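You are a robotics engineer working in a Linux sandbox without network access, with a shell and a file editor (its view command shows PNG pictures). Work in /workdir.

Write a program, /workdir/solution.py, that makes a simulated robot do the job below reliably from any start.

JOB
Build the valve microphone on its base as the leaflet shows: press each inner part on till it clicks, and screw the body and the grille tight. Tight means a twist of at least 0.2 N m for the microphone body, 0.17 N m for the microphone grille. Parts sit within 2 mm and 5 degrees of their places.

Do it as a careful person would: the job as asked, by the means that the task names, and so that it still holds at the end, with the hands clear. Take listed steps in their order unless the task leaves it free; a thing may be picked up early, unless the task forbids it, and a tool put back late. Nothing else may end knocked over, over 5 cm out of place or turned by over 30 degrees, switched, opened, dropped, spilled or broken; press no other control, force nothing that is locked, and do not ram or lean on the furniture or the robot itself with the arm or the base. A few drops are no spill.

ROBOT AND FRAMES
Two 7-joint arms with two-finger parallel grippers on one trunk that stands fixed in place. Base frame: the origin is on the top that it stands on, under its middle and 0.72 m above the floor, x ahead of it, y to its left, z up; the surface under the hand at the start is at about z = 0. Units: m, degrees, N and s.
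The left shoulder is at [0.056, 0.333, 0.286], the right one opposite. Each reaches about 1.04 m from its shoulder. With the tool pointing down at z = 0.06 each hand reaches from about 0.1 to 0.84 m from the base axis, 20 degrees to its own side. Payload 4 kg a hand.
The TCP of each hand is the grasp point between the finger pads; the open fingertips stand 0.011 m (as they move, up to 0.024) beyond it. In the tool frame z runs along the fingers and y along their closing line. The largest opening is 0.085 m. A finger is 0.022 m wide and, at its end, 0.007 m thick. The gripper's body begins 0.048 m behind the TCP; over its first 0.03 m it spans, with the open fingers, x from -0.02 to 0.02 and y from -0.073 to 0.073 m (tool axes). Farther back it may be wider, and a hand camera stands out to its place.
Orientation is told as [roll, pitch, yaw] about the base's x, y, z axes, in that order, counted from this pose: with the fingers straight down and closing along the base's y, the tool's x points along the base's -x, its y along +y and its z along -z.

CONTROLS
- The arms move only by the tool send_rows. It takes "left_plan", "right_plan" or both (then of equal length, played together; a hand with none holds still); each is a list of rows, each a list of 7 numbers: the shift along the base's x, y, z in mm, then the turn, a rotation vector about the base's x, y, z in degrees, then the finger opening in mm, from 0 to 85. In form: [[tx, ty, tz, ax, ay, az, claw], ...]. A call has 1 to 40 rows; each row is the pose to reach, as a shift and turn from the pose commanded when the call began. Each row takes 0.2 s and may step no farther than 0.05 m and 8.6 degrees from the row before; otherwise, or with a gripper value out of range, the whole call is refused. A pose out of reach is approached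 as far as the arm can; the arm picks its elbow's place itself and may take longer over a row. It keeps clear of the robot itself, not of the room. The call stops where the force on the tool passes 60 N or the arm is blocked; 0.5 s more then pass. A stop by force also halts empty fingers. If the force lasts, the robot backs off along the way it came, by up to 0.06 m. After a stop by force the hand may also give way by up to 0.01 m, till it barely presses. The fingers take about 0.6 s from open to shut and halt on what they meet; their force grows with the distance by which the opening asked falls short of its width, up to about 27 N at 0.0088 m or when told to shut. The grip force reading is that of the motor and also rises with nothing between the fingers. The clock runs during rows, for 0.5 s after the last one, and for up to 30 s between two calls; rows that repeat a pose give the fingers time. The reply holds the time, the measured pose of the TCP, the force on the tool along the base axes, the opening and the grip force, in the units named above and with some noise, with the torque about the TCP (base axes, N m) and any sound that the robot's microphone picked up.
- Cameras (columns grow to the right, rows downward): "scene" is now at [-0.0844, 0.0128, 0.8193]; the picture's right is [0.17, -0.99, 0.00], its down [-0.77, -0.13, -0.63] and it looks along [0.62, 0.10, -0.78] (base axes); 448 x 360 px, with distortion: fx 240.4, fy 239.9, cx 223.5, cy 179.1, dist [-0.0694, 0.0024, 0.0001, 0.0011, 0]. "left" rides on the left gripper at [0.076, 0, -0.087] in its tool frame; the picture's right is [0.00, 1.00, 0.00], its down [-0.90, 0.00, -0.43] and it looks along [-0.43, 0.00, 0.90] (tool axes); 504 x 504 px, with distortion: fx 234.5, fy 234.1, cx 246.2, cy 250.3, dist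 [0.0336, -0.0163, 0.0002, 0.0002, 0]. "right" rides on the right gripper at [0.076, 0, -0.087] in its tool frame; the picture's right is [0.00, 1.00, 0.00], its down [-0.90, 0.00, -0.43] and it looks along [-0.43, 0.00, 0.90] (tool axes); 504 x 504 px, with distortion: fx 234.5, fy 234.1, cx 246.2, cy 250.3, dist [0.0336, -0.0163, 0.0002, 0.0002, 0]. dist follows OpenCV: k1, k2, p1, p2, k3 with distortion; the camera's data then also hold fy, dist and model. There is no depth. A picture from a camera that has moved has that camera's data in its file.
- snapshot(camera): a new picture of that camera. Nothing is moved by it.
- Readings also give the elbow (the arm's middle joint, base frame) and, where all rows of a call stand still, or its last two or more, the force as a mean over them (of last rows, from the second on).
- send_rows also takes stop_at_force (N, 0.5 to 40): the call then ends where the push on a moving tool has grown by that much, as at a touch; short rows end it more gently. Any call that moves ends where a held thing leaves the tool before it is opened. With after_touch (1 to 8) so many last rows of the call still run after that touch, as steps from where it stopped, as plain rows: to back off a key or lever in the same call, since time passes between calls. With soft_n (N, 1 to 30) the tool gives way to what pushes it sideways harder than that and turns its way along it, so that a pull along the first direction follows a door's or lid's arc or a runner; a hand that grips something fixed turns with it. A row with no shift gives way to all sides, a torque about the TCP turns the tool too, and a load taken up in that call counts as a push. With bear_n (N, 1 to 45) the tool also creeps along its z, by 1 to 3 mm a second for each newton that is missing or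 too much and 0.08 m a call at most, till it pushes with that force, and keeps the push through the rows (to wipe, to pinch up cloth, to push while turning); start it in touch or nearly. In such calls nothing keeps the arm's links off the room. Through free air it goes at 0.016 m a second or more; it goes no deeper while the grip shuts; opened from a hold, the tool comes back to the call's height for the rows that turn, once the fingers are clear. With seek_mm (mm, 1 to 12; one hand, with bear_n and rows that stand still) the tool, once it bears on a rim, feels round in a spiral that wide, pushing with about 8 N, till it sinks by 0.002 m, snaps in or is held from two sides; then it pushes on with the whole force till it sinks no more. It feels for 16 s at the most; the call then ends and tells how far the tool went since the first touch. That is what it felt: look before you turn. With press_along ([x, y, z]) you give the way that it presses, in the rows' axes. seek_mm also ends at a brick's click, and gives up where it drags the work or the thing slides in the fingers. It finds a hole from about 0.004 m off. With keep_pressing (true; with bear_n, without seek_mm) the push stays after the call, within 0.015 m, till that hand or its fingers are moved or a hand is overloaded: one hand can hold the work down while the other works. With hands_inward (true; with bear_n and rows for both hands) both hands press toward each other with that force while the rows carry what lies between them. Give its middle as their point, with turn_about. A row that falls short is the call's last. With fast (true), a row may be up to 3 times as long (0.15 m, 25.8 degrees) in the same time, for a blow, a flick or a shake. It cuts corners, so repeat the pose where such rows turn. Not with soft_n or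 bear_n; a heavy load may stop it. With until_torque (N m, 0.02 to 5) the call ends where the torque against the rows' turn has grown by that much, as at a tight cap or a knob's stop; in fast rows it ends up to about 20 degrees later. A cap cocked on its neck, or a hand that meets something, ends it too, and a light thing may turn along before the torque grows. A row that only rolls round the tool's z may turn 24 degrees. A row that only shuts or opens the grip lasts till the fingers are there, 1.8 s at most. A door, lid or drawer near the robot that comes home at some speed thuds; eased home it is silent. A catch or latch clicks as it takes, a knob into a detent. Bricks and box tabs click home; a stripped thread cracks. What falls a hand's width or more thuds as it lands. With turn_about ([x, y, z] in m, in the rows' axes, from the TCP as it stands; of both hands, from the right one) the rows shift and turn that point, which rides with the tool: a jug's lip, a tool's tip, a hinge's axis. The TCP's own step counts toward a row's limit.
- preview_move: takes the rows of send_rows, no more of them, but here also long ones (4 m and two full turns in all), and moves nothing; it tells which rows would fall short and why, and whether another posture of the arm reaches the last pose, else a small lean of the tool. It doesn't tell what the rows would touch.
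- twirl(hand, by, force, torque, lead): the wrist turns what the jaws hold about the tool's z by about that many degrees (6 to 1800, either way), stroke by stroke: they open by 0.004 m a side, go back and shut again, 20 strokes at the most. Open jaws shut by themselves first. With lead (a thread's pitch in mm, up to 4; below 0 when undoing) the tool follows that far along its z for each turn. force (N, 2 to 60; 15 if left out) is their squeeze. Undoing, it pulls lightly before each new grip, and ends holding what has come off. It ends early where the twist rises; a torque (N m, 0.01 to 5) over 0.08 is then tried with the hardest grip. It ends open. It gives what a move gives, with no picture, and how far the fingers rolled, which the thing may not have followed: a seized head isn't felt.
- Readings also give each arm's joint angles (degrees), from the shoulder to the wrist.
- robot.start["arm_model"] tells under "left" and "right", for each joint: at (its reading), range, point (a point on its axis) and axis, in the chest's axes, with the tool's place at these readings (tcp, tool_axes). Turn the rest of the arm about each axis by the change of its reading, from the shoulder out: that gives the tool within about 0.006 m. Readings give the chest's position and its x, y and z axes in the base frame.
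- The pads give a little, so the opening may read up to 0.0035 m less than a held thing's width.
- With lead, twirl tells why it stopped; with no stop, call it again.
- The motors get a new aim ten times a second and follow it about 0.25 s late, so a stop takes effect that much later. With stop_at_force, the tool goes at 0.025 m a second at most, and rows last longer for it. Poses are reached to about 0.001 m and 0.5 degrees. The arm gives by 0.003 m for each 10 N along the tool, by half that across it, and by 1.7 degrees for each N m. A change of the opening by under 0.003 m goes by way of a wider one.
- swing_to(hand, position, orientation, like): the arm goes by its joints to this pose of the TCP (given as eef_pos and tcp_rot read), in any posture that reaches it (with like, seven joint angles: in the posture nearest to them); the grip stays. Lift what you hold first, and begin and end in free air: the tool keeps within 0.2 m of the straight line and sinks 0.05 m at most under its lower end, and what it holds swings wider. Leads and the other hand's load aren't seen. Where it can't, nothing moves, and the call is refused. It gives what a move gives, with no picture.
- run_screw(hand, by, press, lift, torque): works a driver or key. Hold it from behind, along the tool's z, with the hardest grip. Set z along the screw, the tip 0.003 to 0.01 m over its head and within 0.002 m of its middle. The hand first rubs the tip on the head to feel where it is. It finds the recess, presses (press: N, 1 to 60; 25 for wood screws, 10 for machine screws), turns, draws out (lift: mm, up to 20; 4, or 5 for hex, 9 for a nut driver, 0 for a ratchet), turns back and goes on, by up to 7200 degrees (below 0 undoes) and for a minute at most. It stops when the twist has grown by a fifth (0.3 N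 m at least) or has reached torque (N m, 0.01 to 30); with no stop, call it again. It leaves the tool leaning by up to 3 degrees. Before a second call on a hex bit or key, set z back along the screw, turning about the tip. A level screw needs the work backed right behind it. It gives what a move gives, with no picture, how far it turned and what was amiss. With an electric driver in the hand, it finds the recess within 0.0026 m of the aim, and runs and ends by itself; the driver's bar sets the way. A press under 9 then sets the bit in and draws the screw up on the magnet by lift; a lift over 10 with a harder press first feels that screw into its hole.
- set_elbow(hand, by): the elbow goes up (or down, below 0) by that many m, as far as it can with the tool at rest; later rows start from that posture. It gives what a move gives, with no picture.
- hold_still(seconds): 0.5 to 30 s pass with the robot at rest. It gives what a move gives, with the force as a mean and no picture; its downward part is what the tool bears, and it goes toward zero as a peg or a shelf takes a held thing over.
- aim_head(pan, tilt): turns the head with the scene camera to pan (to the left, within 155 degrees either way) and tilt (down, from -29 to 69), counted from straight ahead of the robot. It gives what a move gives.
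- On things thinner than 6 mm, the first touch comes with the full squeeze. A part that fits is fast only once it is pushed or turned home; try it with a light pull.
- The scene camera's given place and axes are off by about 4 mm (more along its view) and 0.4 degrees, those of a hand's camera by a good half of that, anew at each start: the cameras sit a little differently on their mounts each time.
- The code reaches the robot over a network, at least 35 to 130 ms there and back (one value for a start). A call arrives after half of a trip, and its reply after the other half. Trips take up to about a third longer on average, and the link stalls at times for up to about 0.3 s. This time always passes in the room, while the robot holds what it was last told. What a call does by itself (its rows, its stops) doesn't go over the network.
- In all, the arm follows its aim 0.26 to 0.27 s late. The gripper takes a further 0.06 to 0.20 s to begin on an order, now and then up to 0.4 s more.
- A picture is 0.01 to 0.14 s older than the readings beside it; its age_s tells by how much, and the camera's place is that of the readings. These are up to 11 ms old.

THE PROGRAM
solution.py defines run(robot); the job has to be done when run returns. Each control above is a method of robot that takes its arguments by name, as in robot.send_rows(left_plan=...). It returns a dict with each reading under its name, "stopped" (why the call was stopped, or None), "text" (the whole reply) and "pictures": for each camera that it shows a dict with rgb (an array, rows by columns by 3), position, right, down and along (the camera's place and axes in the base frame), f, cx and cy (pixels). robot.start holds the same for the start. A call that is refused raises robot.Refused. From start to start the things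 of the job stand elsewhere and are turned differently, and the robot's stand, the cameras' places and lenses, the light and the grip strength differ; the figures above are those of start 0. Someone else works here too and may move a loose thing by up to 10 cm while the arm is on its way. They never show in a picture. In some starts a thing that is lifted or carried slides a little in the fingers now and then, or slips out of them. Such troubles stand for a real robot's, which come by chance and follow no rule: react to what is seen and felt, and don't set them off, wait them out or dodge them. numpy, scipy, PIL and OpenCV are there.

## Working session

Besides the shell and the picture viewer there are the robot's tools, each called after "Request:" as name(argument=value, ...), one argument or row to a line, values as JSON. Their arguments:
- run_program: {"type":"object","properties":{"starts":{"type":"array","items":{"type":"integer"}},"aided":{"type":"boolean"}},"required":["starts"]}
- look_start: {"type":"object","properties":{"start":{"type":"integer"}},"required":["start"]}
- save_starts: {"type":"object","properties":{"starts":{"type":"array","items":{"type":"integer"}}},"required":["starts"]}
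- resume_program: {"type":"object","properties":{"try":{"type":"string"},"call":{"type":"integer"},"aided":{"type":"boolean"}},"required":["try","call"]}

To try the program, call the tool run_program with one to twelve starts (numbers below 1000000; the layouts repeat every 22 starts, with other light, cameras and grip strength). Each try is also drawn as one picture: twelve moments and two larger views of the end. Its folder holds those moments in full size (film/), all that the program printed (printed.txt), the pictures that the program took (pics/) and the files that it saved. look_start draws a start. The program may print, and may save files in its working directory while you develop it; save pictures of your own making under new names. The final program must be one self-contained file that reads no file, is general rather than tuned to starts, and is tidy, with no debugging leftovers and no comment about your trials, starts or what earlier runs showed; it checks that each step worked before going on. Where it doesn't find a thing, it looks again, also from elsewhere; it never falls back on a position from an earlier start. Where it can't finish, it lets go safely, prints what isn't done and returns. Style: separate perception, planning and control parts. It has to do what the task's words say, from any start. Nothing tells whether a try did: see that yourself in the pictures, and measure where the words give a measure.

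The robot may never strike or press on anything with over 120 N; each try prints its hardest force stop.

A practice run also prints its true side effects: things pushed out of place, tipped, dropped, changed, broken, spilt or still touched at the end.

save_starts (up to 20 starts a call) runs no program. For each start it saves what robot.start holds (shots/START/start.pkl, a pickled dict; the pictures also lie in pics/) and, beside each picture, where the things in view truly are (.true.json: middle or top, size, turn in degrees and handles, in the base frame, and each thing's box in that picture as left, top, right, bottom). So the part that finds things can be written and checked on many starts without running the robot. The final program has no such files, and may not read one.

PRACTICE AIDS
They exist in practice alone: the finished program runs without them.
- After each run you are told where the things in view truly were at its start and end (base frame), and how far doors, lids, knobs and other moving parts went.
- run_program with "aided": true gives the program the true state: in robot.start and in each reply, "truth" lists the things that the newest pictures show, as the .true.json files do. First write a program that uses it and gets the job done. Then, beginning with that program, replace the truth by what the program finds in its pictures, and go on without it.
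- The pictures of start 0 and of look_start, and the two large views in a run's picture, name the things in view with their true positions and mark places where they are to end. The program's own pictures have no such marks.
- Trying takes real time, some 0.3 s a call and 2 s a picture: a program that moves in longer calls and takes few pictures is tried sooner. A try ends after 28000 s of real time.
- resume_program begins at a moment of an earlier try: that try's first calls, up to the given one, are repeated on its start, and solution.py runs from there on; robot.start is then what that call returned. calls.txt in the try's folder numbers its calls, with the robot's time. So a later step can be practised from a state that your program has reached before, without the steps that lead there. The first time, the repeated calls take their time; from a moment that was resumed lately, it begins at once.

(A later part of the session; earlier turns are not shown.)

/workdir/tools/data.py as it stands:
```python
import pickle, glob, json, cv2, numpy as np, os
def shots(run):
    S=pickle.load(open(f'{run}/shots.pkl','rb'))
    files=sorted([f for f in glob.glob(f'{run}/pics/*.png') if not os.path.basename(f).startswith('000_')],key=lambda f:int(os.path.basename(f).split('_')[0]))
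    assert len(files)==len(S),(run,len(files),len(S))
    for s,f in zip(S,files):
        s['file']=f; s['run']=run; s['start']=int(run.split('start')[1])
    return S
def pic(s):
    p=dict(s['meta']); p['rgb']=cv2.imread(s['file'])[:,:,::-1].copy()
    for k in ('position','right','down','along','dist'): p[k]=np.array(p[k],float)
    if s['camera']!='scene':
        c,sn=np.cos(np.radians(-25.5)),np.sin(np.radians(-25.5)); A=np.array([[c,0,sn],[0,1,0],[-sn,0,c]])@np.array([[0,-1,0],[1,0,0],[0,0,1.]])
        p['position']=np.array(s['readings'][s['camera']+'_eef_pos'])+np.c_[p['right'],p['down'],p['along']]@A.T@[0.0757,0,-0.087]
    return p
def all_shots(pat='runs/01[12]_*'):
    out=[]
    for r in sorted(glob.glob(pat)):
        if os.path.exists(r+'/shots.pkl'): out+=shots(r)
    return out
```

```bash
cd /workdir; cat src/35_plan.py
```

```text
# =====================================================================================
# Planning: paths, views and grasps
# =====================================================================================

JOINT_EFFORT = np.array([0.30, 0.28, 0.0, 0.20, 0.14, 0.16, 0.14]) / 5      # seconds a degree
TRAVEL_MARGIN = 0.025
APPROACH = 0.08         # the straight last stretch to a grasp
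LIFT = 0.03             # the straight first stretch with a load, and the last one before setting it down
HOVER = 0.016           # a held part's height over the stack while the hand looks at the base


def effort(q0, q1):
    return length((q1 - q0) * JOINT_EFFORT)


def comfortable(side, tool):
    """Joint angles for tool pose(s), and whether they keep well away from the joints' limits."""
    q, ok = inverse(side, tool)
    return q, ok & (np.abs(q[..., 4]) < 80) & (np.abs(q[..., 6]) < 140) & (q[..., 3] > 14)


def cheapest_chain(nodes, way_is_free):
    """A chain of postures from nodes[0] to nodes[1], by A* that checks a way only when it needs it."""
    to_goal, parents = effort(nodes, nodes[1]), {}
    queue, checks = [(0.0, 0.0, 0, 0)], 0
    while queue and checks < 2500:
        _, cost, node, parent = heapq.heappop(queue)
        if node in parents:
            continue
        checks += 1
        if node and not way_is_free(nodes[parent], nodes[node]):
            continue
        parents[node] = parent
        if node == 1:
            chain = [1]
            while chain[-1]:
                chain.append(parents[chain[-1]])
            return list(nodes[chain[::-1]])
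        for i, total in enumerate(cost + 0.4 + effort(nodes[node], nodes)):
            if i not in parents:
                heapq.heappush(queue, (total + 1.5 * to_goal[i], total, i, node))
    return None


@dataclass
class Grasp:
    side: str
    hold: Pose              # the tool in the part's frame
    width: float
    opening: float
    cost: float
    spot: Pose = None       # where to stand the part, if it can't be mounted from this grasp


class Planner:
    def __init__(self, world, postures, seen_free):
        """postures() gives both arms' joint angles; seen_free(points) where pictures showed room."""
        self.world, self.postures, self.seen_free = world, postures, seen_free

    def travel_height(self, held=None):
        """The height above which nothing loose can be in the way, wherever it stands."""
        heights = [0.05] + [part.height for part in self.world.loose if part is not held]
        if held is not None or BASE in self.world.missing:
            heights.append(self.world.stack_top - 0.01)
        return max(heights) + 0.022

    def start_cost(self, side, q):
        """The effort to bring an arm to postures q, with that of parking the other one."""
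        now = self.postures()
        return effort(now[side], q) + effort(now[OTHER[side]], PARK)

    # ---- paths

    def path(self, side, start, goal, balls, held=None):
        """Postures from start to goal with free, straight ways between them; None if there are none."""
        obstacles = Obstacles(self.world, side, without=(held,))
        ends = np.array([start, goal])
        end_tools = forward(side, ends)[2]
        end_gaps, end_lows = obstacles.clearance(side, ends, balls)
        height = self.travel_height(held)

        def free(q, margin):
            gap, low = obstacles.clearance(side, q, balls)
            away = forward(side, q)[2].p[:, None] - end_tools.p
            need_gap = np.min(end_gaps - 0.004 + 0.2 * length(away), axis=1)
            need_low = np.min(end_lows - 0.004 + 0.7 * length(away[..., :2]), axis=1)
            return (gap >= np.minimum(need_gap, margin)) & (low >= np.minimum(need_low, height))

        def way_is_free(a, b, margin):
            return free(np.linspace(a, b, 6 + int(effort(a, b) * 12)), margin).all()

        if way_is_free(start, goal, TRAVEL_MARGIN):
            return [start, goal]
        vias = self._vias(side, ends, end_tools)
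        for margin in (TRAVEL_MARGIN, TRAVEL_MARGIN / 2):
            nodes = np.concatenate([ends, vias[free(vias, margin)]])
            chain = cheapest_chain(nodes, lambda a, b: way_is_free(a, b, margin))
            if chain is not None:
                return chain
        return None

    @staticmethod
    def _vias(side, ends, end_tools):
        """Postures to pass through: all over the table, and over, behind and around both ends."""
        azimuth, radius, z = grid(range(-120, 121, 15), (0.3, 0.44, 0.58, 0.72), (0.2, 0.29, 0.38, 0.46))
        points = SHOULDER[side] * [1, 1, 0] + radius[:, None] * heading(azimuth) + z[:, None] * UP
        spread, ok = inverse(side, leaning_tool(side, points, np.interp(radius, (0.5, 0.72), (0, 30))))
        spread[:, 6] = ends[:, 6].mean()
        vias = [spread[ok]]
        up, back = grid((0.0, 0.04, 0.08, 0.14, 0.22), (0.0, 0.05, 0.12))
        scatter = np.random.default_rng(0).normal(0.0, [20, 8, 0, 8, 12, 20, 55], (70, 7))
        for tool in (end_tools[0], end_tools[1]):
            near = tool.p + up[:, None] * UP - back[:, None] * tool.axis
            q, ok = inverse(side, Pose(near, np.repeat(tool.R[None], len(near), axis=0)))
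            vias.append(q[ok][1:])
            if ok.any():
                around = q[ok][np.arange(len(scatter)) % ok.sum()] + scatter
                vias.append(around[comfortable(side, forward(side, around)[2])[1]])
        return np.concatenate(vias)

    # ---- views

    def views(self, point, size, sides=SIDES, target=None, seen_from=(), slant=42.0, distance=0.21, roll=None):
        """(side, posture) from which a hand camera sees a ball of some size, the best ones first.

        The line of sight is to have this slant and length, and to differ from the directions seen_from.
        """
        leans, rolls, right, down, distances = grid(
            (-25, 0, 20, 40, 60), (-130, -85, -40, 0, 40, 85, 130), (-0.55, 0.0, 0.55),
            (-0.55, -0.3, -0.1), (0.21, 0.25, 0.30, 0.38, 0.46))
        rays = unit(np.stack([right, down, np.ones_like(down)], axis=-1)) @ CAMERA_AXES.T
        in_frame = np.arctan(np.maximum(np.abs(right), np.abs(down))) + np.arcsin(size / distances) < 0.74
        choices = []
        for side in sides:
            R = leaning_tool(side, point, leans).R @ turn_z(rolls)
            sight = -(R @ rays[..., None])[..., 0]
            eye = point + distances[:, None] * sight
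            q, ok = comfortable(side, Pose(eye - R @ CAMERA_AT, R))
            cost = (0.25 * self.start_cost(side, q) + 14 * np.abs(distances - distance) + np.abs(q[:, 4]) / 60
                    + 0.6 * np.hypot(right, down + 0.25) + np.abs(angle_between(sight, UP) - slant) / 12)
            if roll is not None:
                cost += np.abs(rolls - roll) / 12
            for direction in seen_from:
                cost += np.maximum(50 - angle_between(sight, direction), 0) / 6
            choices += [(cost[i], side, q[i], eye[i]) for i in np.flatnonzero(ok & in_frame)]
        choices.sort(key=lambda choice: choice[0])
        everything = {side: Obstacles(self.world, side) for side in sides}
        others = {side: Obstacles(self.world, side, without=(target,)) for side in sides}
        balls = hand_balls(WIDE_OPEN)
        for width in (min(size, 0.03), 0.003):
            for _, side, q, eye in choices[:1200]:
                if others[side].in_sight(eye, point, width):
                    gap, low = everything[side].clearance(side, q[None], balls)
                    if gap[0] > 0.03 and low[0] > self.travel_height():
                        yield side, q

    # ---- grasps

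    def mounting_turn(self, side, part, hold):
        """The part's upright pose on the base that suits this arm and hold best; None if none does."""
        base = self.world.places[BASE].p
        obstacles = Obstacles(self.world, side, without=(BASE, part))
        balls = hand_balls(min(part.grip_width + 0.016, WIDE_OPEN))
        heights = np.linspace(part.seat, self.world.stack_top + HOVER + 0.02, 3)
        sweep = np.arange(-60.0, 61.0, 20.0) if part.torque else np.zeros(1)
        best, best_cost = None, np.inf
        for yaw in np.arange(0.0, 360.0, 15.0):
            z, extra = grid(heights, sweep)
            q, ok = inverse(side, Pose(base + z[:, None] * UP, turn_z(yaw + extra)) @ hold)
            if ok.all() and q[:, 3].min() > 14:
                gap = obstacles.clearance(side, q, balls)[0].min()
                cost = np.abs(q[:, 6]).max() / 90 + 100 * max(0.035 - gap, 0.0)
                if gap > -0.004 and cost < best_cost:
                    best, best_cost = Pose(base + part.seat * UP, turn_z(yaw)), cost
        return best

    def grasp(self, part, avoid=()):
        """The best grasp of a loose part: one to mount it from, else one to stand it up elsewhere."""
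        pose = self.world.places[part]
        builders = [side for side in SIDES
                    if self.mounting_turn(side, part, self._holds_from_above(part)[0][0]) is not None]
        if pose.tilt < 4:
            for grasp in self._grasps(part, builders, *self._holds_from_above(part), avoid):
                if grasp.cost < 12:
                    return grasp
                break
        above, aside = self._holds_from_above(part), self._holds_from_aside(part, pose)
        holds = Pose(np.concatenate([above[0].p, aside[0].p]), np.concatenate([above[0].R, aside[0].R]))
        spots, hopeless = self.free_spots(part, builders), set()
        for grasp in self._grasps(part, SIDES, holds, np.r_[above[1], aside[1]],
                                  np.r_[above[2], aside[2]], avoid):
            kind = (grasp.side, round(grasp.hold.p[2], 3), round(grasp.hold.R[2, 0], 2),
                    round(grasp.hold.R[2, 2], 2))
            if kind not in hopeless:
                grasp.spot = self.standing_place(part, grasp, spots)
                if grasp.spot is not None:
                    return grasp
                hopeless.add(kind)
        return None

    @staticmethod
    def _holds_from_above(part):
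        """Holds along the part's axis, their widths and their costs."""
        yaws = np.array(part.sections[0].yaws, float)
        tcp = (part.grip_tip + finger_reach(part.grip_width)) * UP
        holds = Pose(np.tile(tcp, (len(yaws), 1)), turn_z(yaws) @ TOOL_DOWN)
        return holds, np.full(len(yaws), part.grip_width), np.zeros(len(yaws))

    @staticmethod
    def _holds_from_aside(part, pose):
        """Holds with the fingers at any slant to the part's axis, their widths and their costs.

        Each one puts a point of the pads (across, depth) on the axis at some height.
        """
        up = pose.R[2]
        level = np.degrees(np.arctan2(up[1], up[0])) if part.round else 0.0
        found = []
        for section in part.sections:
            span = section.high - section.low
            heights = section.low + span * np.array([0.35, 0.5, 0.65, 0.85] if span > 0.005 else [0.5])
            slant, height, across, depth = grid((0, 15, -15, 30, -30, 45, -45, 60, -60, 70, -70, 90, -90),
                                                heights, (-0.006, 0.0, 0.006), (0.0045, 0.008, 0.013, 0.02))
            R, reach = turn_y(slant) @ TOOL_DOWN, finger_reach(section.width)
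            holds = Pose(height[:, None] * UP - (reach - depth)[:, None] * R[..., 2] - across[:, None] * R[..., 0], R)
            line = np.linspace(section.low, section.high, 40)
            x, _, z = np.moveaxis(holds.inverse().to_world(line[:, None] * UP), -1, 0)
            on_pad = (np.abs(x) < 0.0095) & (z < reach - 0.0015) & (z > reach - 0.035)
            contact = span * on_pad.mean(axis=1)
            middle = (on_pad @ line) / np.maximum(on_pad.sum(axis=1), 1)
            corners = np.array([[-0.011, 0.0, reach], [0.011, 0.0, reach]])
            lowest = holds.to_world(corners)[..., 2].min(axis=1)
            cost = (1.0 + (slant / 45) ** 2 + 2.5 * np.maximum(1 - contact / 0.018, 0) + 40 * np.abs(across)
                    + 30 * np.abs(middle - part.height / 2) + 300 * np.maximum(0.004 - lowest, 0))
            good = np.flatnonzero((contact >= min(0.004, 0.9 * span)) & (lowest >= max(section.floor, 0.002)))
            yaw, index = grid(level + np.array(section.yaws), good)
            index = index.astype(int)
            holds = Pose(np.zeros(3), turn_z(yaw)) @ holds[index]
            clear = (pose @ holds).to_world(corners)[..., 2].min(axis=1)
            cost = cost[index] + 12 * np.abs(holds.R[..., 1] @ up) + 300 * np.maximum(0.004 - clear, 0)
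            keep = clear > 0.002
            found.append((holds.p[keep], holds.R[keep], np.full(keep.sum(), section.width), cost[keep]))
        p, R, widths, costs = (np.concatenate(column) for column in zip(*found))
        return Pose(p, R), widths, costs

    def _grasps(self, part, sides, holds, widths, costs, avoid):
        """Those of the holds that an arm can take, the best ones first."""
        tools = self.world.places[part] @ holds
        queue, postures = [], {}
        for side in sides:
            stations = [tools, tools.backed(0.03), tools.backed(APPROACH), tools.shifted(LIFT * UP)]
            q, ok = zip(*(comfortable(side, station) for station in stations))
            postures[side] = np.stack(q, axis=1)
            cost = (costs + 0.15 * self.start_cost(side, q[2]) + (q[0][:, 6] / 110) ** 2
                    + (q[0][:, 4] / 55) ** 2 + (angle_between(tools.axis, -UP) / 45) ** 2
                    + np.maximum(35 - q[0][:, 3], 0) / 15)
            for old_side, old_R in avoid:
                if old_side == side:
                    cost += 4 * (length(rotation_vector(tools.R @ old_R.T)) < 25)
            queue += [(cost[i], False, side, i, 0.0) for i in np.flatnonzero(np.all(ok, axis=0))]
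        heapq.heapify(queue)
        while queue:
            cost, checked, side, i, opening = heapq.heappop(queue)
            if checked:
                yield Grasp(side, holds[i], widths[i], opening, cost)
                continue
            for room, extra in ((0.024, 0.0), (0.012, 1.0)):
                opening = min(widths[i] + room, WIDE_OPEN)
                penalty = self._tightness(part, side, postures[side][i], tools[i], opening, widths[i])
                if penalty is not None:
                    heapq.heappush(queue, (cost + extra + penalty, True, side, i, opening))

    def _tightness(self, part, side, postures, tool, opening, width):
        """A cost for how narrowly the hand fits into a grasp; None if it does not fit."""
        balls = hand_balls(opening, width)
        gap, low = Obstacles(self.world, side, without=(part,)).clearance(side, postures, balls)
        points = tool.to_world(balls[:, :3])
        pads = balls[:, 3] < 0.01
        palm = part.gap(self.world.places[part], points[~pads]) - balls[~pads, 3]
        if gap.min() < 0.002 or low.min() < 0.0015 or palm.min() < -0.002:
            return None
        tips = tool.to_world(np.concatenate([hand_balls(w, width)[pads, :3] for w in (opening, width + 0.008)]))
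        unseen = 1.0 - np.mean(self.seen_free(tips - 0.001 * UP))
        return 150 * max(0.02 - gap.min(), 0.0) + 8 * unseen

    def free_spots(self, part, builders):
        """Bare places on the table from which a part can be taken from above, the nearest first."""
        x, y = grid(np.arange(0.0, 0.8, 0.03), np.arange(-0.66, 0.67, 0.03))
        spots = np.stack([x, y, np.zeros_like(x)], axis=-1)
        reach = np.array([length((spots - SHOULDER[side])[:, :2]) for side in builders]).reshape(-1, len(x))
        spots = spots[np.any((reach > 0.33) & (reach < 0.66), axis=0)]
        obstacles = Obstacles(self.world, SIDES[0], without=(part,))
        gap = np.min([obstacles.distance(spots + z * UP) for z in (0.01, 0.1, 0.2)], axis=0)
        around = np.concatenate([r * heading(np.arange(0.0, 360.0, 30.0)) for r in (0.01, 0.03, 0.05)])
        bare = self.seen_free(spots[:, None] + around + 0.002 * UP).mean(axis=1)
        cost = (length(spots - self.world.places[part].p) + 0.5 * length(spots - self.world.places[BASE].p)
                + 5 * np.maximum(0.11 - gap, 0.0) + 3 * (1 - bare))
        good = (gap > 0.05) & (bare > 0.9)
        return spots[good][np.argsort(cost[good])]

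    def standing_place(self, part, grasp, spots):
        """An upright pose on one of the spots in which this grasp can set the part down."""
        obstacles = Obstacles(self.world, grasp.side, without=(part,))
        balls = hand_balls(grasp.opening, grasp.width)
        yaws = np.arange(0.0, 360.0, 15.0)
        for spot in spots[:150:2]:
            stands = Pose(np.tile(spot, (len(yaws), 1)), turn_z(yaws))
            tools = stands @ grasp.hold
            stations = [tools, tools.backed(0.03), tools.backed(APPROACH), tools.shifted(LIFT * UP)]
            q, ok = (np.stack(a, axis=1) for a in zip(*(comfortable(grasp.side, s) for s in stations)))
            strain = (q[:, 0, 6] / 110) ** 2 + (q[:, 0, 4] / 40) ** 2
            for i in sorted(np.flatnonzero(ok.all(axis=1) & (strain < 1.8)), key=strain.__getitem__)[:5]:
                gap, low = obstacles.clearance(grasp.side, q[i], balls)
                if low.min() < 0.0015:
                    return None
                if gap.min() > TRAVEL_MARGIN:
                    return stands[i]
        return None
```

```bash
cd /workdir; cat src/50_job.py; cat exp/logproxy.py exp/harness.py; cat dev/t19.py; cat dev/lib.py
```

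```text
# =====================================================================================
# Control: the job
# =====================================================================================

HEAD_POSES = ((0, 59), (30, 52), (-30, 52), (0, 40), (70, 62), (-70, 62))       # pan, tilt
ATTEMPTS = 6


class Job:
    def __init__(self, robot):
        self.rig, self.world = Rig(robot), World()
        self.arms = {side: Arm(self.rig, side) for side in SIDES}
        self.sight = Sight(self.world)
        self.planner = Planner(self.world, lambda: {side: arm.posture for side, arm in self.arms.items()},
                               self.sight.seen_free)
        self.failed_grasps = []     # (side, the tool's axes) that did not work on the present part

    # ---- getting about

    def go(self, arm, posture):
        """Parks the other arm and brings this one to a posture."""
        other = self.arms[OTHER[arm.side]]
        if effort(other.posture, PARK) > 0.3:
            self.travel(other, PARK)
        self.travel(arm, posture)

    def travel(self, arm, posture):
        goal = forward(arm.side, posture)[2]
        for _ in range(3):
            path = self.planner.path(arm.side, arm.posture, posture, arm.balls(), arm.part)
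            if path is None:
                raise NoWay(f"the {arm.side} arm has no free way")
            arm.travel(path)
            if length(arm.pose.p - goal.p) < 0.008 and length(rotation_vector(arm.pose.R @ goal.R.T)) < 3:
                return
        raise NoWay(f"the {arm.side} arm falls short of its goal")

    def clear_view(self):
        """Lifts both hands above the leaflet's height and swings them out to the sides."""
        for arm in self.arms.values():
            arm.move_to(arm.pose.shifted(max(0.40 - arm.pose.p[2], 0.0) * UP))
        for arm in self.arms.values():
            halfway = np.r_[(arm.posture[0] + PARK[0]) / 2, PARK[1:]]
            if not (arm.swing(PARK) or arm.swing(halfway) and arm.swing(PARK)):
                raise NoWay(f"the {arm.side} arm can't swing aside")

    # ---- looking

    def view(self, arm):
        """A new view from a hand."""
        if arm.part is not None:
            self.world.places[arm.part] = arm.load_pose
        return self.sight.hand_view(self.rig.picture(arm.side), arm.side, arm.pose.p, arm.opening)

    def view_of(self, point, size, **wishes):
        """Takes a hand to where its camera sees a point; gives its view, or None if no hand gets there."""
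        for side, posture in itertools.islice(self.planner.views(point, size, **wishes), 0, 25, 6):
            arm = self.arms[side]
            if arm.part is None:
                arm.claw = WIDE_OPEN
            try:
                self.go(arm, posture)
            except NoWay:
                continue
            return self.view(arm)
        return None

    def survey(self):
        """Finds the table, the leaflet and the base from the head, and calibrates the hands' cameras."""
        self.clear_view()
        views = []
        for pan, tilt in HEAD_POSES:
            self.rig.call("aim_head", pan=pan, tilt=tilt)
            views.append(self.sight.head_view(self.rig.picture("scene")))
            if self.sight.read_room(views):
                break
        else:
            raise Mishap("the table with the leaflet and the base is not to be seen")
        for side in sorted(SIDES, key=lambda side: -length(SHOULDER[side] - self.world.places[BASE].p)):
            if not any(self.calibrate(side) for _ in range(3)):
                raise Mishap(f"the {side} camera could not be calibrated on the base")

    def calibrate(self, side):
        views, places = [], []
        for roll in (-85, 0, 85):
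            view = self.view_of(self.world.places[BASE].p + BASE_PLATE * UP, BASE.size, sides=(side,),
                                target=BASE, slant=18, distance=0.28, roll=roll)
            if view is None or not self.sight.find_base(view):
                return False
            views.append(view)
            places.append(self.world.places[BASE])
        if not self.sight.calibrate(views, places):
            return False
        for view in views:
            self.sight.search(view)
        return True

    def find(self, wanted, slant=25):
        """Looks over the table till these parts are found; False if no place is left to look at."""
        while any(part in self.world.missing for part in wanted):
            hint = max(self.sight.hints, key=lambda hint: hint.match.score, default=None)
            if hint is not None:
                point = hint.match.middle
                view = self.view_of(point, hint.match.part.size, seen_from=[hint.view.sight(point)],
                                    slant=35, distance=0.28)
            else:
                point = self.sight.least_searched()
                if point is None:
                    return False
                view = self.view_of(point, 0.03, slant=slant, distance=0.42)
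            if view is not None:
                self.sight.search(view)
            self.sight.refute(hint)
        return True

    def insist_on(self, part):
        """Finds a part, going over the table a second time from other directions if need be."""
        if not self.find([part]):
            self.sight.search_anew()
            if not self.find([part], slant=50):
                raise Hopeless(f"the {part.name} is not to be found")

    def examine(self, part):
        """Looks at a part from two sides, or three if it leans; False if it is not where it was."""
        views = []
        for slant in (42, 42, 20):
            middle = part.middle(self.world.places[part])
            view = self.view_of(middle, part.size, target=part, slant=slant,
                                seen_from=[view.sight(middle) for view in views])
            if view is None:
                raise Mishap(f"no hand can look at the {part.name}")
            views.append(view)
            if not self.sight.check(view) or len(views) > 1 and not self.sight.locate(part, views):
                return False
            if len(views) > 1 and self.world.places[part].tilt < 4:
                break
        return True

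    def measure(self, part, arm):
        """Brings a part's place up to date from where the hand is; False if anything has gone."""
        view = self.view(arm)
        return self.sight.check(view) and self.sight.follow(part, view)

    def measure_base(self, arm):
        if not self.sight.follow(BASE, self.view(arm)):
            self.insist_on(BASE)

    # ---- taking and setting down

    def take(self, part, grasp):
        """Grips a part and lifts it. False if a last look shows it elsewhere than planned."""
        arm, planned = self.arms[grasp.side], self.world.places[part]
        arm.claw = grasp.opening
        self.go(arm, inverse(arm.side, (planned @ grasp.hold).backed(APPROACH))[0])
        if not self.measure(part, arm) or length(self.world.places[part].p - planned.p) > 0.004:
            return False
        pose = self.world.places[part]
        tool = pose @ grasp.hold
        clearing = part_clearing(part, grasp)
        arm.move_to(tool.backed(clearing + 0.008), 0.025)
        if not self.measure(part, arm) or length(self.world.places[part].p - pose.p) > 0.003:
            arm.move_to(tool.backed(APPROACH))
            return False
        for back in (clearing / 2, 0.0):
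            if arm.feel_to(tool.backed(back), 0.004):
                arm.move_to(tool.backed(APPROACH))
                raise Mishap(f"the fingers met something on their way to the {part.name}")
        if not arm.grip(part, grasp):
            arm.release(grasp.opening)
            arm.move_to(tool.backed(APPROACH))
            raise Mishap(f"the fingers did not close on the {part.name}")
        miss = arm.pose.to_local(tool.p) * [1.0, 0.0, 1.0]
        grasp.hold = grasp.hold.shifted(-grasp.hold.R @ miss)
        arm.move_to(arm.pose.shifted(LIFT * UP), 0.012)
        return True

    def set_down(self, arm, stand):
        """Stands the held part on the table and draws the hand back."""
        part, grasp = arm.part, arm.grasp
        tool = stand @ grasp.hold
        self.go(arm, inverse(arm.side, tool.shifted(LIFT * UP))[0])
        arm.move_to(tool.shifted(0.014 * UP))
        if not arm.feel_to(tool.shifted(-0.008 * UP), 0.0015, 2.0):
            arm.move_to(tool.shifted(LIFT * UP))
            raise Mishap(f"the {part.name} did not touch the table")
        arm.release(grasp.opening)
        self.world.places[part] = stand
        arm.move_to(arm.pose.backed(APPROACH), 0.02)

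    def fetch(self, part):
        """Gives the arm that holds the part ready for mounting."""
        for _ in range(8):
            self.find(self.world.missing)
            self.insist_on(part)
            if not self.examine(part):
                continue
            grasp = self.planner.grasp(part, self.failed_grasps)
            if grasp is None:
                raise Mishap(f"no hand can take the {part.name}")
            self.failed_grasps.append((grasp.side, (self.world.places[part] @ grasp.hold).R))
            taken = self.take(part, grasp)
            self.failed_grasps.pop()
            if taken and grasp.spot is None:
                return self.arms[grasp.side]
            if taken:
                self.set_down(self.arms[grasp.side], grasp.spot)
        raise Mishap(f"the {part.name} could not be taken from above")

    # ---- mounting

    def hover(self, arm):
        """Holds the part over the stack; gives the tool's pose for the part's bottom at height 0."""
        for _ in range(4):
            seat = self.planner.mounting_turn(arm.side, arm.part, arm.grasp.hold)
            if seat is None:
                raise Mishap(f"the {arm.side} hand can't reach the base")
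            before = self.world.places[BASE].p
            tool = Pose(before, seat.R) @ arm.grasp.hold
            self.go(arm, inverse(arm.side, tool.shifted((self.world.stack_top + HOVER) * UP))[0])
            self.measure_base(arm)
            moved = self.world.places[BASE].p - before
            if length(moved) < 0.008 and length((arm.pose.p - tool.p)[:2]) < 0.008:
                return tool.shifted(moved)
        raise Mishap("the base is not where it was seen")

    def lower(self, arm, tool):
        """Lowers the held part along the base's axis till it touches."""
        part = arm.part
        bottom = arm.grasp.hold.inverse().p
        start, near = self.world.stack_top + HOVER, part.entry + 0.011
        heights = np.linspace(start, near, 2 + int((start - near) / 0.035))[1:]
        for height in (*heights, part.entry + 0.007, part.entry + 0.003, part.seat - 0.006):
            step = 0.005 if height >= near else 0.002
            if arm.feel_to(tool.shifted(height * UP), step, point=bottom):
                return

    def lift_off(self, arm):
        """Lifts the held part straight up till it is over the stack."""
        arm.move_to(arm.pose.shifted(max(self.world.stack_top + HOVER - arm.load_pose.p[2], 0.0) * UP), 0.01)

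    def press(self, arm, tool):
        """Presses the held part on; True once it has clicked."""
        since = len(self.rig.sounds)
        for spiral in (4, 7):
            self.lower(arm, tool)
            if not self.rig.heard("snap", since):
                arm.stay(6, bear_n=18, seek_mm=spiral)
            if self.rig.heard("snap", since):
                return True
            self.lift_off(arm)
            tool = self.hover(arm)
        return False

    def screw(self, arm, tool):
        """Screws the held part on; True once it has taken its twist."""
        part = arm.part
        self.lower(arm, tool)
        arm.stay(3, bear_n=6)
        arm.part = None
        del self.world.places[part]
        for by in (180, 720, 720, 720, 720):
            reply = self.rig.call("twirl", hand=arm.side, by=by, force=20, torque=part.torque,
                                  lead=THREAD_PITCH * 1000)
            arm.claw = arm.opening
            if "rose to the torque" in reply["text"]:
                return True
            base = self.world.places[BASE]
            match = refine(BASE, base, [self.view(arm)], 0.002)
            if match.score > 0.55:
                self.world.places[BASE] = base = match.pose
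            centred = Pose(base.p + arm.pose.p[2] * UP, frame_along(-UP, arm.pose.R[:, 1]))
            if length(centred.p - arm.pose.p) > 0.0008:
                arm.move_to(arm.steered(centred, np.zeros(3)))
        return False

    def feel_top(self, arm, part):
        """The height of the stack's top, felt with the fingertips."""
        opening = 0.034 if part is BODY else 0.0
        over = Pose(self.world.places[BASE].p + (part.top + finger_reach(opening)) * UP,
                    frame_along(-UP, arm.pose.R[:, 1]))
        arm.set_opening(opening)
        arm.move_to(over.shifted(0.015 * UP))
        arm.feel_to(over.shifted(-0.005 * UP))
        height = arm.pose.p[2] - finger_reach(opening)
        arm.move_to(over.shifted(0.03 * UP))
        return height

    def mount(self, arm):
        """Presses or screws the held part on, lets go and checks that it sits at its height."""
        part, tool = arm.part, self.hover(arm)
        done = self.screw(arm, tool) if part.torque else self.press(arm, tool)
        if not done and not part.torque:
            raise Mishap(f"the {part.name} did not click")
        arm.release(part.grip_width + 0.016)
        arm.move_to(arm.pose.shifted((part.top + 0.045 - arm.pose.p[2]) * UP), 0.02)
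        self.world.places.pop(part, None)
        self.world.mounted.append(part)
        excess = self.feel_top(arm, part) - part.top
        if not done or abs(excess) > 0.002:
            self.world.mounted.remove(part)
            raise Hopeless(f"the {part.name} is not home: its top is {excess * 1000:.1f} mm off")

    def put_away(self, arm):
        """Stands the part that an arm holds on a bare spot of the table."""
        stand = self.planner.standing_place(arm.part, arm.grasp, self.planner.free_spots(arm.part, (arm.side,)))
        if stand is None:
            raise Hopeless(f"there is no place to set the {arm.part.name} down")
        self.set_down(arm, stand)

    def install(self, part):
        self.failed_grasps = []
        for _ in range(ATTEMPTS):
            try:
                for arm in self.arms.values():
                    if arm.part is not None:
                        self.put_away(arm)
                return self.mount(self.fetch(part))
            except Mishap as mishap:
                print(f"Trying again: {mishap}.")
                if isinstance(mishap, Dropped):
                    self.sight.lose(part, mishap.place)
        raise Hopeless(f"the {part.name} could not be mounted")

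    def finish(self):
        """Sets down whatever is still held and takes the hands away."""
        for arm in self.arms.values():
            try:
                if arm.part is not None:
                    self.put_away(arm)
                self.travel(arm, PARK)
            except (Mishap, Hopeless) as trouble:
                print(f"While clearing up: {trouble}.")


def part_clearing(part, grasp):
    """How far the tool has to be drawn back from a grasp for the fingertips to be past the part."""
    return min(finger_reach(grasp.width) - load_balls(part, grasp.hold)[:, 2].min() + 0.004, APPROACH)


def run(robot):
    cv2.setNumThreads(1)
    job = Job(robot)
    try:
        job.survey()
        for part in ORDER:
            job.install(part)
    except (Mishap, Hopeless) as trouble:
        print(f"Giving up: {trouble}.")
    job.finish()
    left = ", ".join(part.name for part in job.world.loose)
    print(f"Not mounted: {left}." if left else "The microphone is built.")


# ---------------------------------------------------------------- development logging
import pickle as _pickle, time as _time, traceback as _tb
CAP = 2100
class Proxy:
    tag = ''
    def __init__(s, robot):
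        s._r = robot; s.start = robot.start; s.Refused = robot.Refused; s.f = open('log.txt', 'w'); s.n = 0
        s.last = robot.start; s.shots = []; s.T = {}; s.note_truth(robot.start)
    def note_truth(s, r):
        for t in r.get('truth', []) or []: s.T[t['name']] = t
    def say(s, *a):
        s.f.write('# ' + ' '.join(str(x) for x in a) + '\n'); s.f.flush()
    def __getattr__(s, name):
        def call(**kw):
            if s.last['time_s'] > CAP: raise SystemExit('dev time cap')
            try: r = getattr(s._r, name)(**kw); s.n += 1
            except s.Refused as e: s.say('REFUSED', name, str(e)[:200]); raise
            if name == 'snapshot':
                s.note_truth(r); cam = kw['camera']
                s.shots.append(dict(call=s.n, camera=cam, meta={k: v for k, v in r['pictures'][cam].items() if k != 'rgb'}, truth=r.get('truth'), all_truth=dict(s.T), tag=getattr(s, 'tag', None),
                                    readings={k: v for k, v in s.last.items() if k.startswith(('left_', 'right_', 'time'))}))
                s.f.write(f'{s.n} snapshot {cam} {getattr(s, "tag", "")}\n'); s.f.flush(); return r
            if name == 'preview_move': return r
            s.last = r
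            side = kw.get('hand') or ('left' if 'left_plan' in kw else 'right'); plan = kw.get(side + '_plan')
            opt = {k: v for k, v in kw.items() if not k.endswith('_plan') and k not in ('hand', 'like', 'orientation', 'position')}
            extra = [l.split('; the commanded')[0][:200] for l in r['text'].split('\n') if not l.startswith(('time_s', 'left_', 'right_', 'chest', 'head pan', 'left joints', 'right joints'))]
            s.f.write(f"{s.n} t={r['time_s']} {name if name != 'send_rows' else ''} {side[0]} {'' if plan is None else str(len(plan)) + 'x' + str([round(v, 1) for v in plan[-1]]).replace(' ', '')} {opt or ''} p={r[side + '_eef_pos']} r={r[side + '_tcp_rot']} F={r[side + '_wrist_force']} M={r[side + '_moment']} o={r[side + '_opening']} q={[round(v) for v in r[side + '_joint angles']]} {extra or ''}\n".replace(', ', ','))
            s.f.flush(); return r
        return call
    def close(s):
        _pickle.dump(s.shots, open('shots.pkl', 'wb')); s.say('cpu', round(_time.process_time(), 1))
ALL = (BASE,) + ORDER
def _short(part): return part.name.split()[-1]
def _instrument(job, robot):
    say = robot.say
    def err(part, pose):
        t = robot.T.get(part.name)
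        if t is None: return 'p=%s tilt %.0f' % (np.round(part.middle(pose), 4).tolist(), pose.tilt)
        return 'err=%s tilt %.0f/%d' % (np.round((part.middle(pose) - t['centre']) * 1000, 1).tolist(), pose.tilt, t['tilt'])
    def wrap_(obj, name, before=None, after=None):
        f = getattr(obj, name)
        def g(*a, **k):
            if before: before(*a, **k)
            t0 = _time.process_time(); r = f(*a, **k)
            if after: after(r, _time.process_time() - t0, *a, **k)
            return r
        setattr(obj, name, g)
    s, w = job.sight, job.world
    def tag(t): robot.tag = t
    wrap_(job, 'install', lambda part: say('======', part.name, robot.T.get(part.name)))
    wrap_(job, 'calibrate', lambda side: tag('look microphone base'), lambda r, t, side: say('calibrated', side, r, np.round(s.mounts[side].p * 1000, 1).tolist(), np.round(rotation_vector(s.mounts[side].R), 2).tolist(), err(BASE, w.places[BASE])))
    wrap_(job, 'find', lambda *a, **k: tag('search'))
    wrap_(job, 'examine', lambda part: tag('look ' + part.name))
    wrap_(job, 'measure', lambda part, arm: tag('pre ' + part.name))
    wrap_(job, 'measure_base', lambda arm: tag('base'))
    wrap_(job, 'survey', lambda: tag('scene'))
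    wrap_(job, 'feel_top', None, lambda r, t, arm, part: say('TOP', _short(part), round((r - part.top) * 1000, 1)))
    wrap_(job, 'view', None, lambda r, t, arm: arm.part and say('held', _short(arm.part), err(arm.part, arm.load_pose)))
    wrap_(job.planner, 'grasp', None, lambda g, t, part, *a: say('grasp', g and (g.side, round(float(g.cost), 1), float(g.width), round(float(g.opening), 3), 'slant %.0f' % angle_between(g.hold.axis, -UP), g.spot and np.round(g.spot.p, 2).tolist()), '%.1fs' % t))
    wrap_(s, '_settle', lambda part, m, v, good: say('settle', _short(part), good, np.round(m.scores, 2).tolist(), err(part, m.pose)))
    wrap_(s, 'lose', lambda part, p: say('LOSE', _short(part), robot.T.get(part.name)))
    wrap_(s, '_try_hint', None, lambda r, t, h, v: say('  hint', _short(h.match.part), round(h.match.score, 2), 'FOUND ' + err(h.match.part, w.places[h.match.part]) + ('?' if h.match.part in s.doubtful else '') if h.match.part in w.places else 'refuted ' + err(h.match.part, h.match.pose)))
    wrap_(s, 'search', None, lambda r, t, v: say('searched %.1fs' % t, 'missing', [_short(p) for p in w.missing], 'hints', [(_short(h.match.part), round(h.match.score, 2)) for h in s.hints], 'unsearched', int(s.unsearched.sum())))
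_Job, _run = Job, run
def run(robot):
    global Job, print
    robot = Proxy(robot); import builtins
    def print(*a): robot.say('PRINT', *a); builtins.print(*a)
    def Job(r):
        job = _Job(r); _instrument(job, robot); _tweak(job); return job
    try: _run(robot)
    except BaseException as e:
        robot.say(_tb.format_exc()); builtins.print('CRASH', repr(e))
    robot.close()
def _tweak(job): pass
exec(open('/workdir/dev/lib.py').read())
run='runs/017_start110'; S=by_call(run); M=run_mounts(run); ims=[]
for k in (216,372):
    s=S[k]; v=mkview(s,M[s['camera']]); tp=true_pose(VALVE,s['all_truth'][VALVE.name]); rgb=undist(pic(s))
    a=refine(VALVE,tp,[v],0.0005); b=refine(VALVE,refine(VALVE,tp,[v],0.003).pose,[v],0.0008)
    print(a.score,(a.pose.p-tp.p)*1000,b.score,(b.pose.p-tp.p)*1000)
    ims+=[draw(v,rgb,VALVE,tp,tpl=False,size=300),draw(v,rgb,VALVE,tp,size=300),draw(v,rgb,VALVE,b.pose,size=300)]
run='runs/017_start97'; S=by_call(run); views=[]; ms=[]
for k in (20,22,24):
    s=S[k]; v=mkview(s); tp=true_pose(BASE,s['all_truth'][BASE.name]); m=match_upright(BASE,BASE.middle(tp),[v],0.015); m=refine(BASE,m.pose,[v],0.002,0.005,rounds=12)
    print(m.score,(m.pose.p-tp.p)*1000); views.append(v); ms.append(m); ims.append(draw(v,undist(pic(s)),BASE,m.pose,size=300,span=1.15))
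c,b,mis=fit_mount(views,[m.pose.p for m in ms]); print(c.p*1000,rotation_vector(c.R),(b-tp.p)*1000,mis*1000)
sheet(ims,'dev/x.png',3)
import os; os.environ['OPENBLAS_NUM_THREADS']='1'
import sys, os, pickle, time, glob; sys.path.insert(0,'/workdir/tools'); os.chdir('/workdir')
from data import *; from mont import mont
for _f in sorted(glob.glob('/workdir/src/*.py')): exec(compile(open(_f).read(),_f,'exec'))
cv2.setNumThreads(1)
np.set_printoptions(precision=2,suppress=True,linewidth=200)
ALL=(BASE,)+ORDER; BYNAME={p.name:p for p in ALL}; EYE=Pose(np.zeros(3),np.eye(3))
def true_pose(part, t):
    c = np.array(t['centre'], float)
    if t['tilt'] < 3:
        return Pose(np.r_[c[:2], 0.009 if t['foot_top_z'][0] > 0.005 else 0.0], turn_z(float(t['yaw'])))
    R = turn_z(float(t['yaw'])) @ turn_y(float(t['tilt']))
    return Pose(c - R[:, 2] * part.height / 2, R)
def true_leaflet(T):
    t=T.get('microphone leaflet')
    if t is None: return None
    R = turn_z(t['yaw'] - 90.0); return Pose(np.r_[t['centre'][:2], 0] + R[:, 0] * LEAFLET_DEPTH / 2, R)
def undist(p):
    K=np.array([[p['f'],0,p['cx']],[0,p['fy'],p['cy']],[0,0,1]]); return cv2.undistort(p['rgb'],K,np.array(p['dist'],float))
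def draw(view,rgb,part,pose,size=250,span=1.35,tpl=True,gamma=0.7):
    cam=view.camera; c=part.middle(pose); uv=cam.project(c); d=cam.pose.to_local(c)[2]
    r=cam.focal[0]*np.hypot(part.radius,part.height/2)*span/d*(length(c-cam.pose.p)/d)**0.7; k=size/2/r
    M=np.array([[k,0,size/2-uv[0]*k],[0,k,size/2-uv[1]*k]])
    im=cv2.warpAffine(np.ascontiguousarray(rgb[:,:,::-1]),M,(size,size),flags=cv2.INTER_CUBIC)
    im=(255*(im/255.)**gamma).astype(np.uint8)
    if tpl:
        t=Template(part,pose,view)
        for u in cam.project(pose.to_world(t.points[:t.count]))@M[:,:2].T+M[:,2]: cv2.circle(im,(int(u[0]*16),int(u[1]*16)),14,(0,255,255),-1,cv2.LINE_AA,4)
    return im
def calibrated():
    mounts,inst=pickle.load(open('dev/ba.pkl','rb'))
    def mount(s):
        x=mounts.get((s['run'],s['camera']),np.zeros(7)); return Pose(x[:3],Rotation.from_rotvec(x[3:6]).as_matrix())
    def place(s,part):
        tp=true_pose(part,s['all_truth'][part.name]); k=(s['run'],part.name,tuple(np.round(tp.p[:2],2)))
        return Pose(*inst[k]) if k in inst and tp.tilt<3 else None
    return mount,place
def tool_of(s,side):
    r=s['readings']; return Pose(np.array(r[side+'_eef_pos'],float),Rotation.from_euler('xyz',r[side+'_tcp_rot'],degrees=True).as_matrix()@TOOL_DOWN)
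def mkview(s,mount=None,mats=None):
    p=pic(s); pose=Pose(p["position"],Sight._axes(p))@(mount or EYE); return View(p,s["camera"],pose,covers_of(s),[] if mats is None else mats)
def covers_of(s):
    if s['camera']!='scene': return [tool_of(s,s['camera']).to_world(c) for c in gripper_solids(s['readings'][s['camera']+'_opening'])]
    rods=[]
    for side in SIDES:
        tool=tool_of(s,side); elbow=np.array(s['readings'][side+'_elbow']); wrist=tool.backed(WRIST_TO_TCP).p
        rods+=[(SHOULDER[side]*[1,1,0],SHOULDER[side],0.06),(SHOULDER[side],elbow,0.075),(elbow,wrist,0.075),(wrist,tool.p,0.09)]
    return [(np.linspace(a,b,6)[:,None]+r*unit(CUBE)).reshape(-1,3) for a,b,r in rods]
LAYOUTS=pickle.load(open('exp/layouts.pkl','rb'))
def survey_shots():
    out=[]
    for run in sorted(glob.glob('runs/010_*')):
        if not os.path.exists(run+'/survey.pkl'): continue
        log,T=pickle.load(open(run+'/survey.pkl','rb')); files=sorted(f for f in glob.glob(run+'/pics/*.png') if '/000_' not in f); st=int(run.split('start')[1])
        for (cam,p,h,qs),f in zip(log,files):
            r={}
            for side in SIDES:
                e,w,t=forward(side,qs[side])
                if side==cam: t=Pose(h[0],h[1])
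                r.update({side+'_eef_pos':t.p,side+'_tcp_rot':Rotation.from_matrix(t.R@TOOL_DOWN).as_euler('xyz',degrees=True),side+'_elbow':e,side+'_opening':0.085})
            out.append(dict(camera=cam,meta={k:v for k,v in p.items() if k!='rgb'},all_truth={**LAYOUTS[st%22],**T},tag='scene' if cam=='scene' else 'survey',readings=r,file=f,run=run,start=st))
    return out
import re
def run_mounts(run):
    log=open(run+'/log.txt').read(); out={}
    for side in SIDES:
        m=re.search(r'calibrated %s True (\[.*?\]) (\[.*?\])'%side,log)
        out[side]=Pose(np.array(eval(m[1]))/1000,Rotation.from_rotvec(eval(m[2]),degrees=True).as_matrix()) if m else EYE
    return out
def by_call(run): return {s['call']:s for s in shots(run)}
def sheet(ims,name,cols=4):
    ims=list(ims); ims+=[0*ims[0]]*(-len(ims)%cols); cv2.imwrite(name,np.vstack([np.hstack(ims[i:i+cols]) for i in range(0,len(ims),cols)]))
```

```bash
cd /workdir; python3 dev/t19.py; cat dev/t16.py; cat tools/sub.py; cat tools/events.py; cat dev/smoke.py
```

```text
0.901793178517837 [-0.76  0.43  0.  ] 0.8991547666028296 [-0.77  0.38  0.  ]
0.7842939433318896 [-0.73 -0.54  0.  ] 0.7650917131148577 [-0.71 -0.55  0.  ]
1.1784442247861273 [ 0.56 -2.4   0.99]
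1.1436066992190623 [-2.99 -0.4   0.85]
1.4507603367490254 [-1.96 -2.57  7.24]
[-0.84 -0.65  2.69] [ 0.2  -0.01 -0.03] [-0.8  -0.88  0.  ] 1.4096488578826498
exec(open('/workdir/dev/lib.py').read())
mount,place=calibrated()
S={int(os.path.basename(s['file'])[:3]):s for s in shots('runs/012_start75')}
V={k:mkview(S[k],mount(S[k])) for k in (20,23,26,28,31,34,36,95)}
c=np.array(S[23]['all_truth'][VALVE.name]['centre'])
for combo in ((23,26),(23,28),(26,28),(23,26,28),(23,31),(20,23,36),(23,31,28),(31,95),(23,95,34),(31,26,34),(20,28)):
    t0=time.time(); m=best_match(VALVE,c+[0.004,0.002,0.002],[V[k] for k in combo],0.005)
    r=refine(VALVE,Pose(m.middle+m.pose.axis*VALVE.height/2,m.pose.R@turn_y(180.)),[V[k] for k in combo],0.004,0.002,5); r=refine(VALVE,r.pose,[V[k] for k in combo],0.001,0.001,3)
    print(combo,'%.2f'%m.score,m.scores,'tilt %.0f'%m.pose.tilt,(m.middle-c)*1000,m.pose.axis,'| reversed %.2f'%r.score,'%.1fs'%(time.time()-t0))
def sub(f,a,b,n=1):
    f='/workdir/src/'+f if '/' not in f else f
    s=open(f).read(); assert s.count(a)>=1,(f,a); assert n==0 or s.count(a)==1,('many',f,a); open(f,'w').write(s.replace(a,b))
def between(f,a,b,new):
    f='/workdir/src/'+f if '/' not in f else f
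    s=open(f).read(); assert s.count(a)==1,(f,a); i=s.index(a); j=s.index(b,i) if b else len(s); open(f,'w').write(s[:i]+new+s[j:])
import sys,re,glob,numpy as np
for run in sorted(sum((glob.glob(a) for a in sys.argv[1:]),[])):
    try: L=open(run+'/log.txt').read().split('\n')
    except OSError: continue
    print('=====',run); n=''; part=''; tops=[]; worst=0
    for l in L:
        m=re.match(r'(\d+) ',l)
        if m:
            n=m[1]
            if re.search(r'seek_mm|slid|left the|gone|blocked|out of reach|thud|crack|overload',l): print(' ',n,part,re.sub(r' p=.* o=',' o=',l)[:260])
            continue
        if '======' in l: part=l.split('{')[0].split()[-1]; continue
        e=re.search(r'err=(\[.*?\]) tilt (\d+)/(\d+)',l); err=np.array(eval(e[1])) if e else None
        if l.startswith('# TOP'): tops.append(l.split()[-1])
        elif l.startswith('# held'):
            if np.abs(err).max()>1.7 or abs(int(e[2])-int(e[3]))>1: print(' ',n,l)
        elif l.startswith('# settle'):
            if 'False' in l or err is not None and (np.abs(err).max()>1.8 or abs(int(e[2])-int(e[3]))>4): print(' ',n,l)
        elif 'hint' in l[:10]:
            if 'refuted' in l or np.abs(err).max()>4: print(' ',n,l)
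        elif re.match('# (PRINT|LOSE|REFUSED|Trace|cpu)',l) or 'calibrated' in l and 'False' in l: print(' ',n,re.sub(r"'name': '[a-z ]*', |'size.*?\], |'foot.*",'',l)[:200])
    print('  tops',' '.join(tops))
# kinematic mock: checks that the built solution gets through its first calls
import os,sys,pickle,numpy as np,tempfile
os.environ['OPENBLAS_NUM_THREADS']='1'
src=open('/workdir/solution.py').read(); G={}; exec(compile(src,'solution.py','exec'),G)
sys.path.insert(0,'/workdir/tools'); os.chdir('/workdir'); from data import *
S=shots('runs/013_start89'); P=[pic(s) for s in S[:8]]; start=pickle.load(open('shots/1/start.pkl','rb')); os.chdir(tempfile.mkdtemp())
from scipy.spatial.transform import Rotation as Ro
class R:
    class Refused(Exception): pass
    def __init__(s): s.start=start; s.r=dict(start,text='',stopped=None); s.n=0
    def send_rows(s,**k):
        side='left' if 'left_plan' in k else 'right'; row=k[side+'_plan'][-1]; r=s.r=dict(s.r)
        r[side+'_eef_pos']=list(np.array(r[side+'_eef_pos'])+np.array(row[:3])/1000); r[side+'_opening']=row[6]/1000
        r[side+'_tcp_rot']=list((Ro.from_rotvec(row[3:6],degrees=True)*Ro.from_euler('xyz',r[side+'_tcp_rot'],degrees=True)).as_euler('xyz',degrees=True)); return r
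    def swing_to(s,hand,position,orientation,like):
        s.n+=1
        if s.n%4==0: raise s.Refused('mock')
        r=s.r=dict(s.r); r[hand+'_eef_pos']=position; r[hand+'_tcp_rot']=orientation; r[hand+'_joint angles']=like; return r
    def aim_head(s,**k): return s.r
    def snapshot(s,camera): return dict(pictures={camera:P[0] if camera=='scene' else P[1]})
G['run'](R())
if os.path.exists('log.txt'): print(''.join(l[:150].rstrip()+'\n' for l in open('log.txt').readlines()[-8:]))
```

```bash
cd /workdir; python3 dev/t16.py; grep -c . runs/017_start110/log.txt; grep -n "settle valve" runs/017_start110/log.txt | head -30
```

```text
(23, 26) 0.78 [0.94 0.63] tilt 90 [-0.16  0.79  0.24] [-1.    0.02 -0.  ] | reversed 0.56 1.4s
(23, 28) 0.83 [0.94 0.72] tilt 90 [-0.22  0.8   0.17] [-1.    0.02  0.  ] | reversed 0.64 1.4s
(26, 28) 0.67 [0.63 0.72] tilt 90 [-0.17  0.53 -0.02] [-1.    0.03  0.  ] | reversed 0.44 1.4s
(23, 26, 28) 0.76 [0.93 0.63 0.73] tilt 90 [-0.17  0.71  0.2 ] [-1.    0.02  0.  ] | reversed 0.53 1.9s
(23, 31) 0.92 [0.93 0.91] tilt 90 [ 0.68  1.24 -0.95] [-1.    0.03  0.  ] | reversed 0.74 1.4s
(20, 23, 36) 0.87 [0.93 0.92 0.77] tilt 90 [-0.23  0.69 -0.08] [-1.    0.04  0.  ] | reversed 0.67 2.1s
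(23, 31, 28) 0.85 [0.93 0.91 0.71] tilt 90 [-0.22  0.93 -0.05] [-1.    0.03  0.  ] | reversed 0.66 2.1s
(31, 95) 0.83 [0.89 0.76] tilt 90 [-0.64  0.23 -0.85] [-1.   -0.04  0.  ] | reversed 0.62 1.4s
(23, 95, 34) 0.79 [0.92 0.73 0.73] tilt 90 [-0.16  0.49  0.12] [-1.    0.03  0.  ] | reversed 0.64 2.0s
(31, 26, 34) 0.75 [0.89 0.62 0.74] tilt 90 [-0.29  0.57 -0.2 ] [-1.    0.03  0.  ] | reversed 0.56 2.3s
(20, 28) 0.82 [0.93 0.72] tilt 90 [-0.27  0.68 -0.06] [-1.    0.03 -0.  ] | reversed 0.61 1.3s
711
243:# settle valve True [1.07, 1.13] err=[-0.0, 0.3, -0.5] tilt 0/0
253:# settle valve True [1.18] err=[-0.4, -0.1, -0.5] tilt 0/0
256:# settle valve True [1.15] err=[-0.6, 0.1, -0.5] tilt 0/0
276:# settle valve True [1.15, 0.99] err=[-0.7, 0.1, -0.5] tilt 0/0
282:# settle valve True [0.84] err=[3.9, -1.5, -0.5] tilt 0/0
290:# settle valve True [1.17, 0.96] err=[-0.7, 0.1, -0.5] tilt 0/0
296:# settle valve True [0.87] err=[4.1, -1.8, -0.5] tilt 0/0
304:# settle valve True [1.13, 0.95] err=[-0.5, 0.2, -0.5] tilt 0/0
310:# settle valve True [0.85] err=[3.6, -1.2, -0.5] tilt 0/0
318:# settle valve True [1.14, 0.93] err=[-0.8, 0.2, -0.5] tilt 0/0
324:# settle valve True [0.83] err=[4.3, -1.8, -0.5] tilt 0/0
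332:# settle valve True [1.15, 0.93] err=[-0.5, 0.1, -0.5] tilt 0/0
338:# settle valve True [0.86] err=[3.9, -1.1, -0.5] tilt 0/0
346:# settle valve True [1.13, 0.92] err=[-0.5, 0.3, -0.5] tilt 0/0
352:# settle valve True [0.85] err=[4.0, -1.8, -0.5] tilt 0/0
360:# settle valve True [1.16, 0.88] err=[-0.7, -0.0, -0.5] tilt 0/0
366:# settle valve True [0.85] err=[4.4, -1.8, -0.5] tilt 0/0
375:# settle valve True [1.16, 0.93] err=[-0.6, 0.1, -0.5] tilt 0/0
381:# settle valve True [0.87] err=[3.5, -1.3, -0.5] tilt 0/0
389:# settle valve True [1.18, 0.9] err=[-0.5, 0.2, -0.5] tilt 0/0
395:# settle valve True [0.81] err=[3.7, -1.9, -0.5] tilt 0/0
403:# settle valve True [1.16, 0.91] err=[-0.7, 0.0, -0.5] tilt 0/0
409:# settle valve True [0.83] err=[3.6, -1.4, -0.5] tilt 0/0
417:# settle valve True [1.14, 0.91] err=[-0.4, -0.2, -0.5] tilt 0/0
423:# settle valve True [0.85] err=[3.8, -1.2, -0.5] tilt 0/0
431:# settle valve True [1.13, 0.92] err=[-0.6, 0.3, -0.5] tilt 0/0
437:# settle valve True [0.84] err=[4.2, -1.7, -0.5] tilt 0/0
445:# settle valve True [1.15, 0.89] err=[-0.6, -0.0, -0.5] tilt 0/0
451:# settle valve True [0.86] err=[3.6, -1.0, -0.5] tilt 0/0
459:# settle valve True [1.06, 0.94] err=[-0.5, 0.1, -0.5] tilt 0/0
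```

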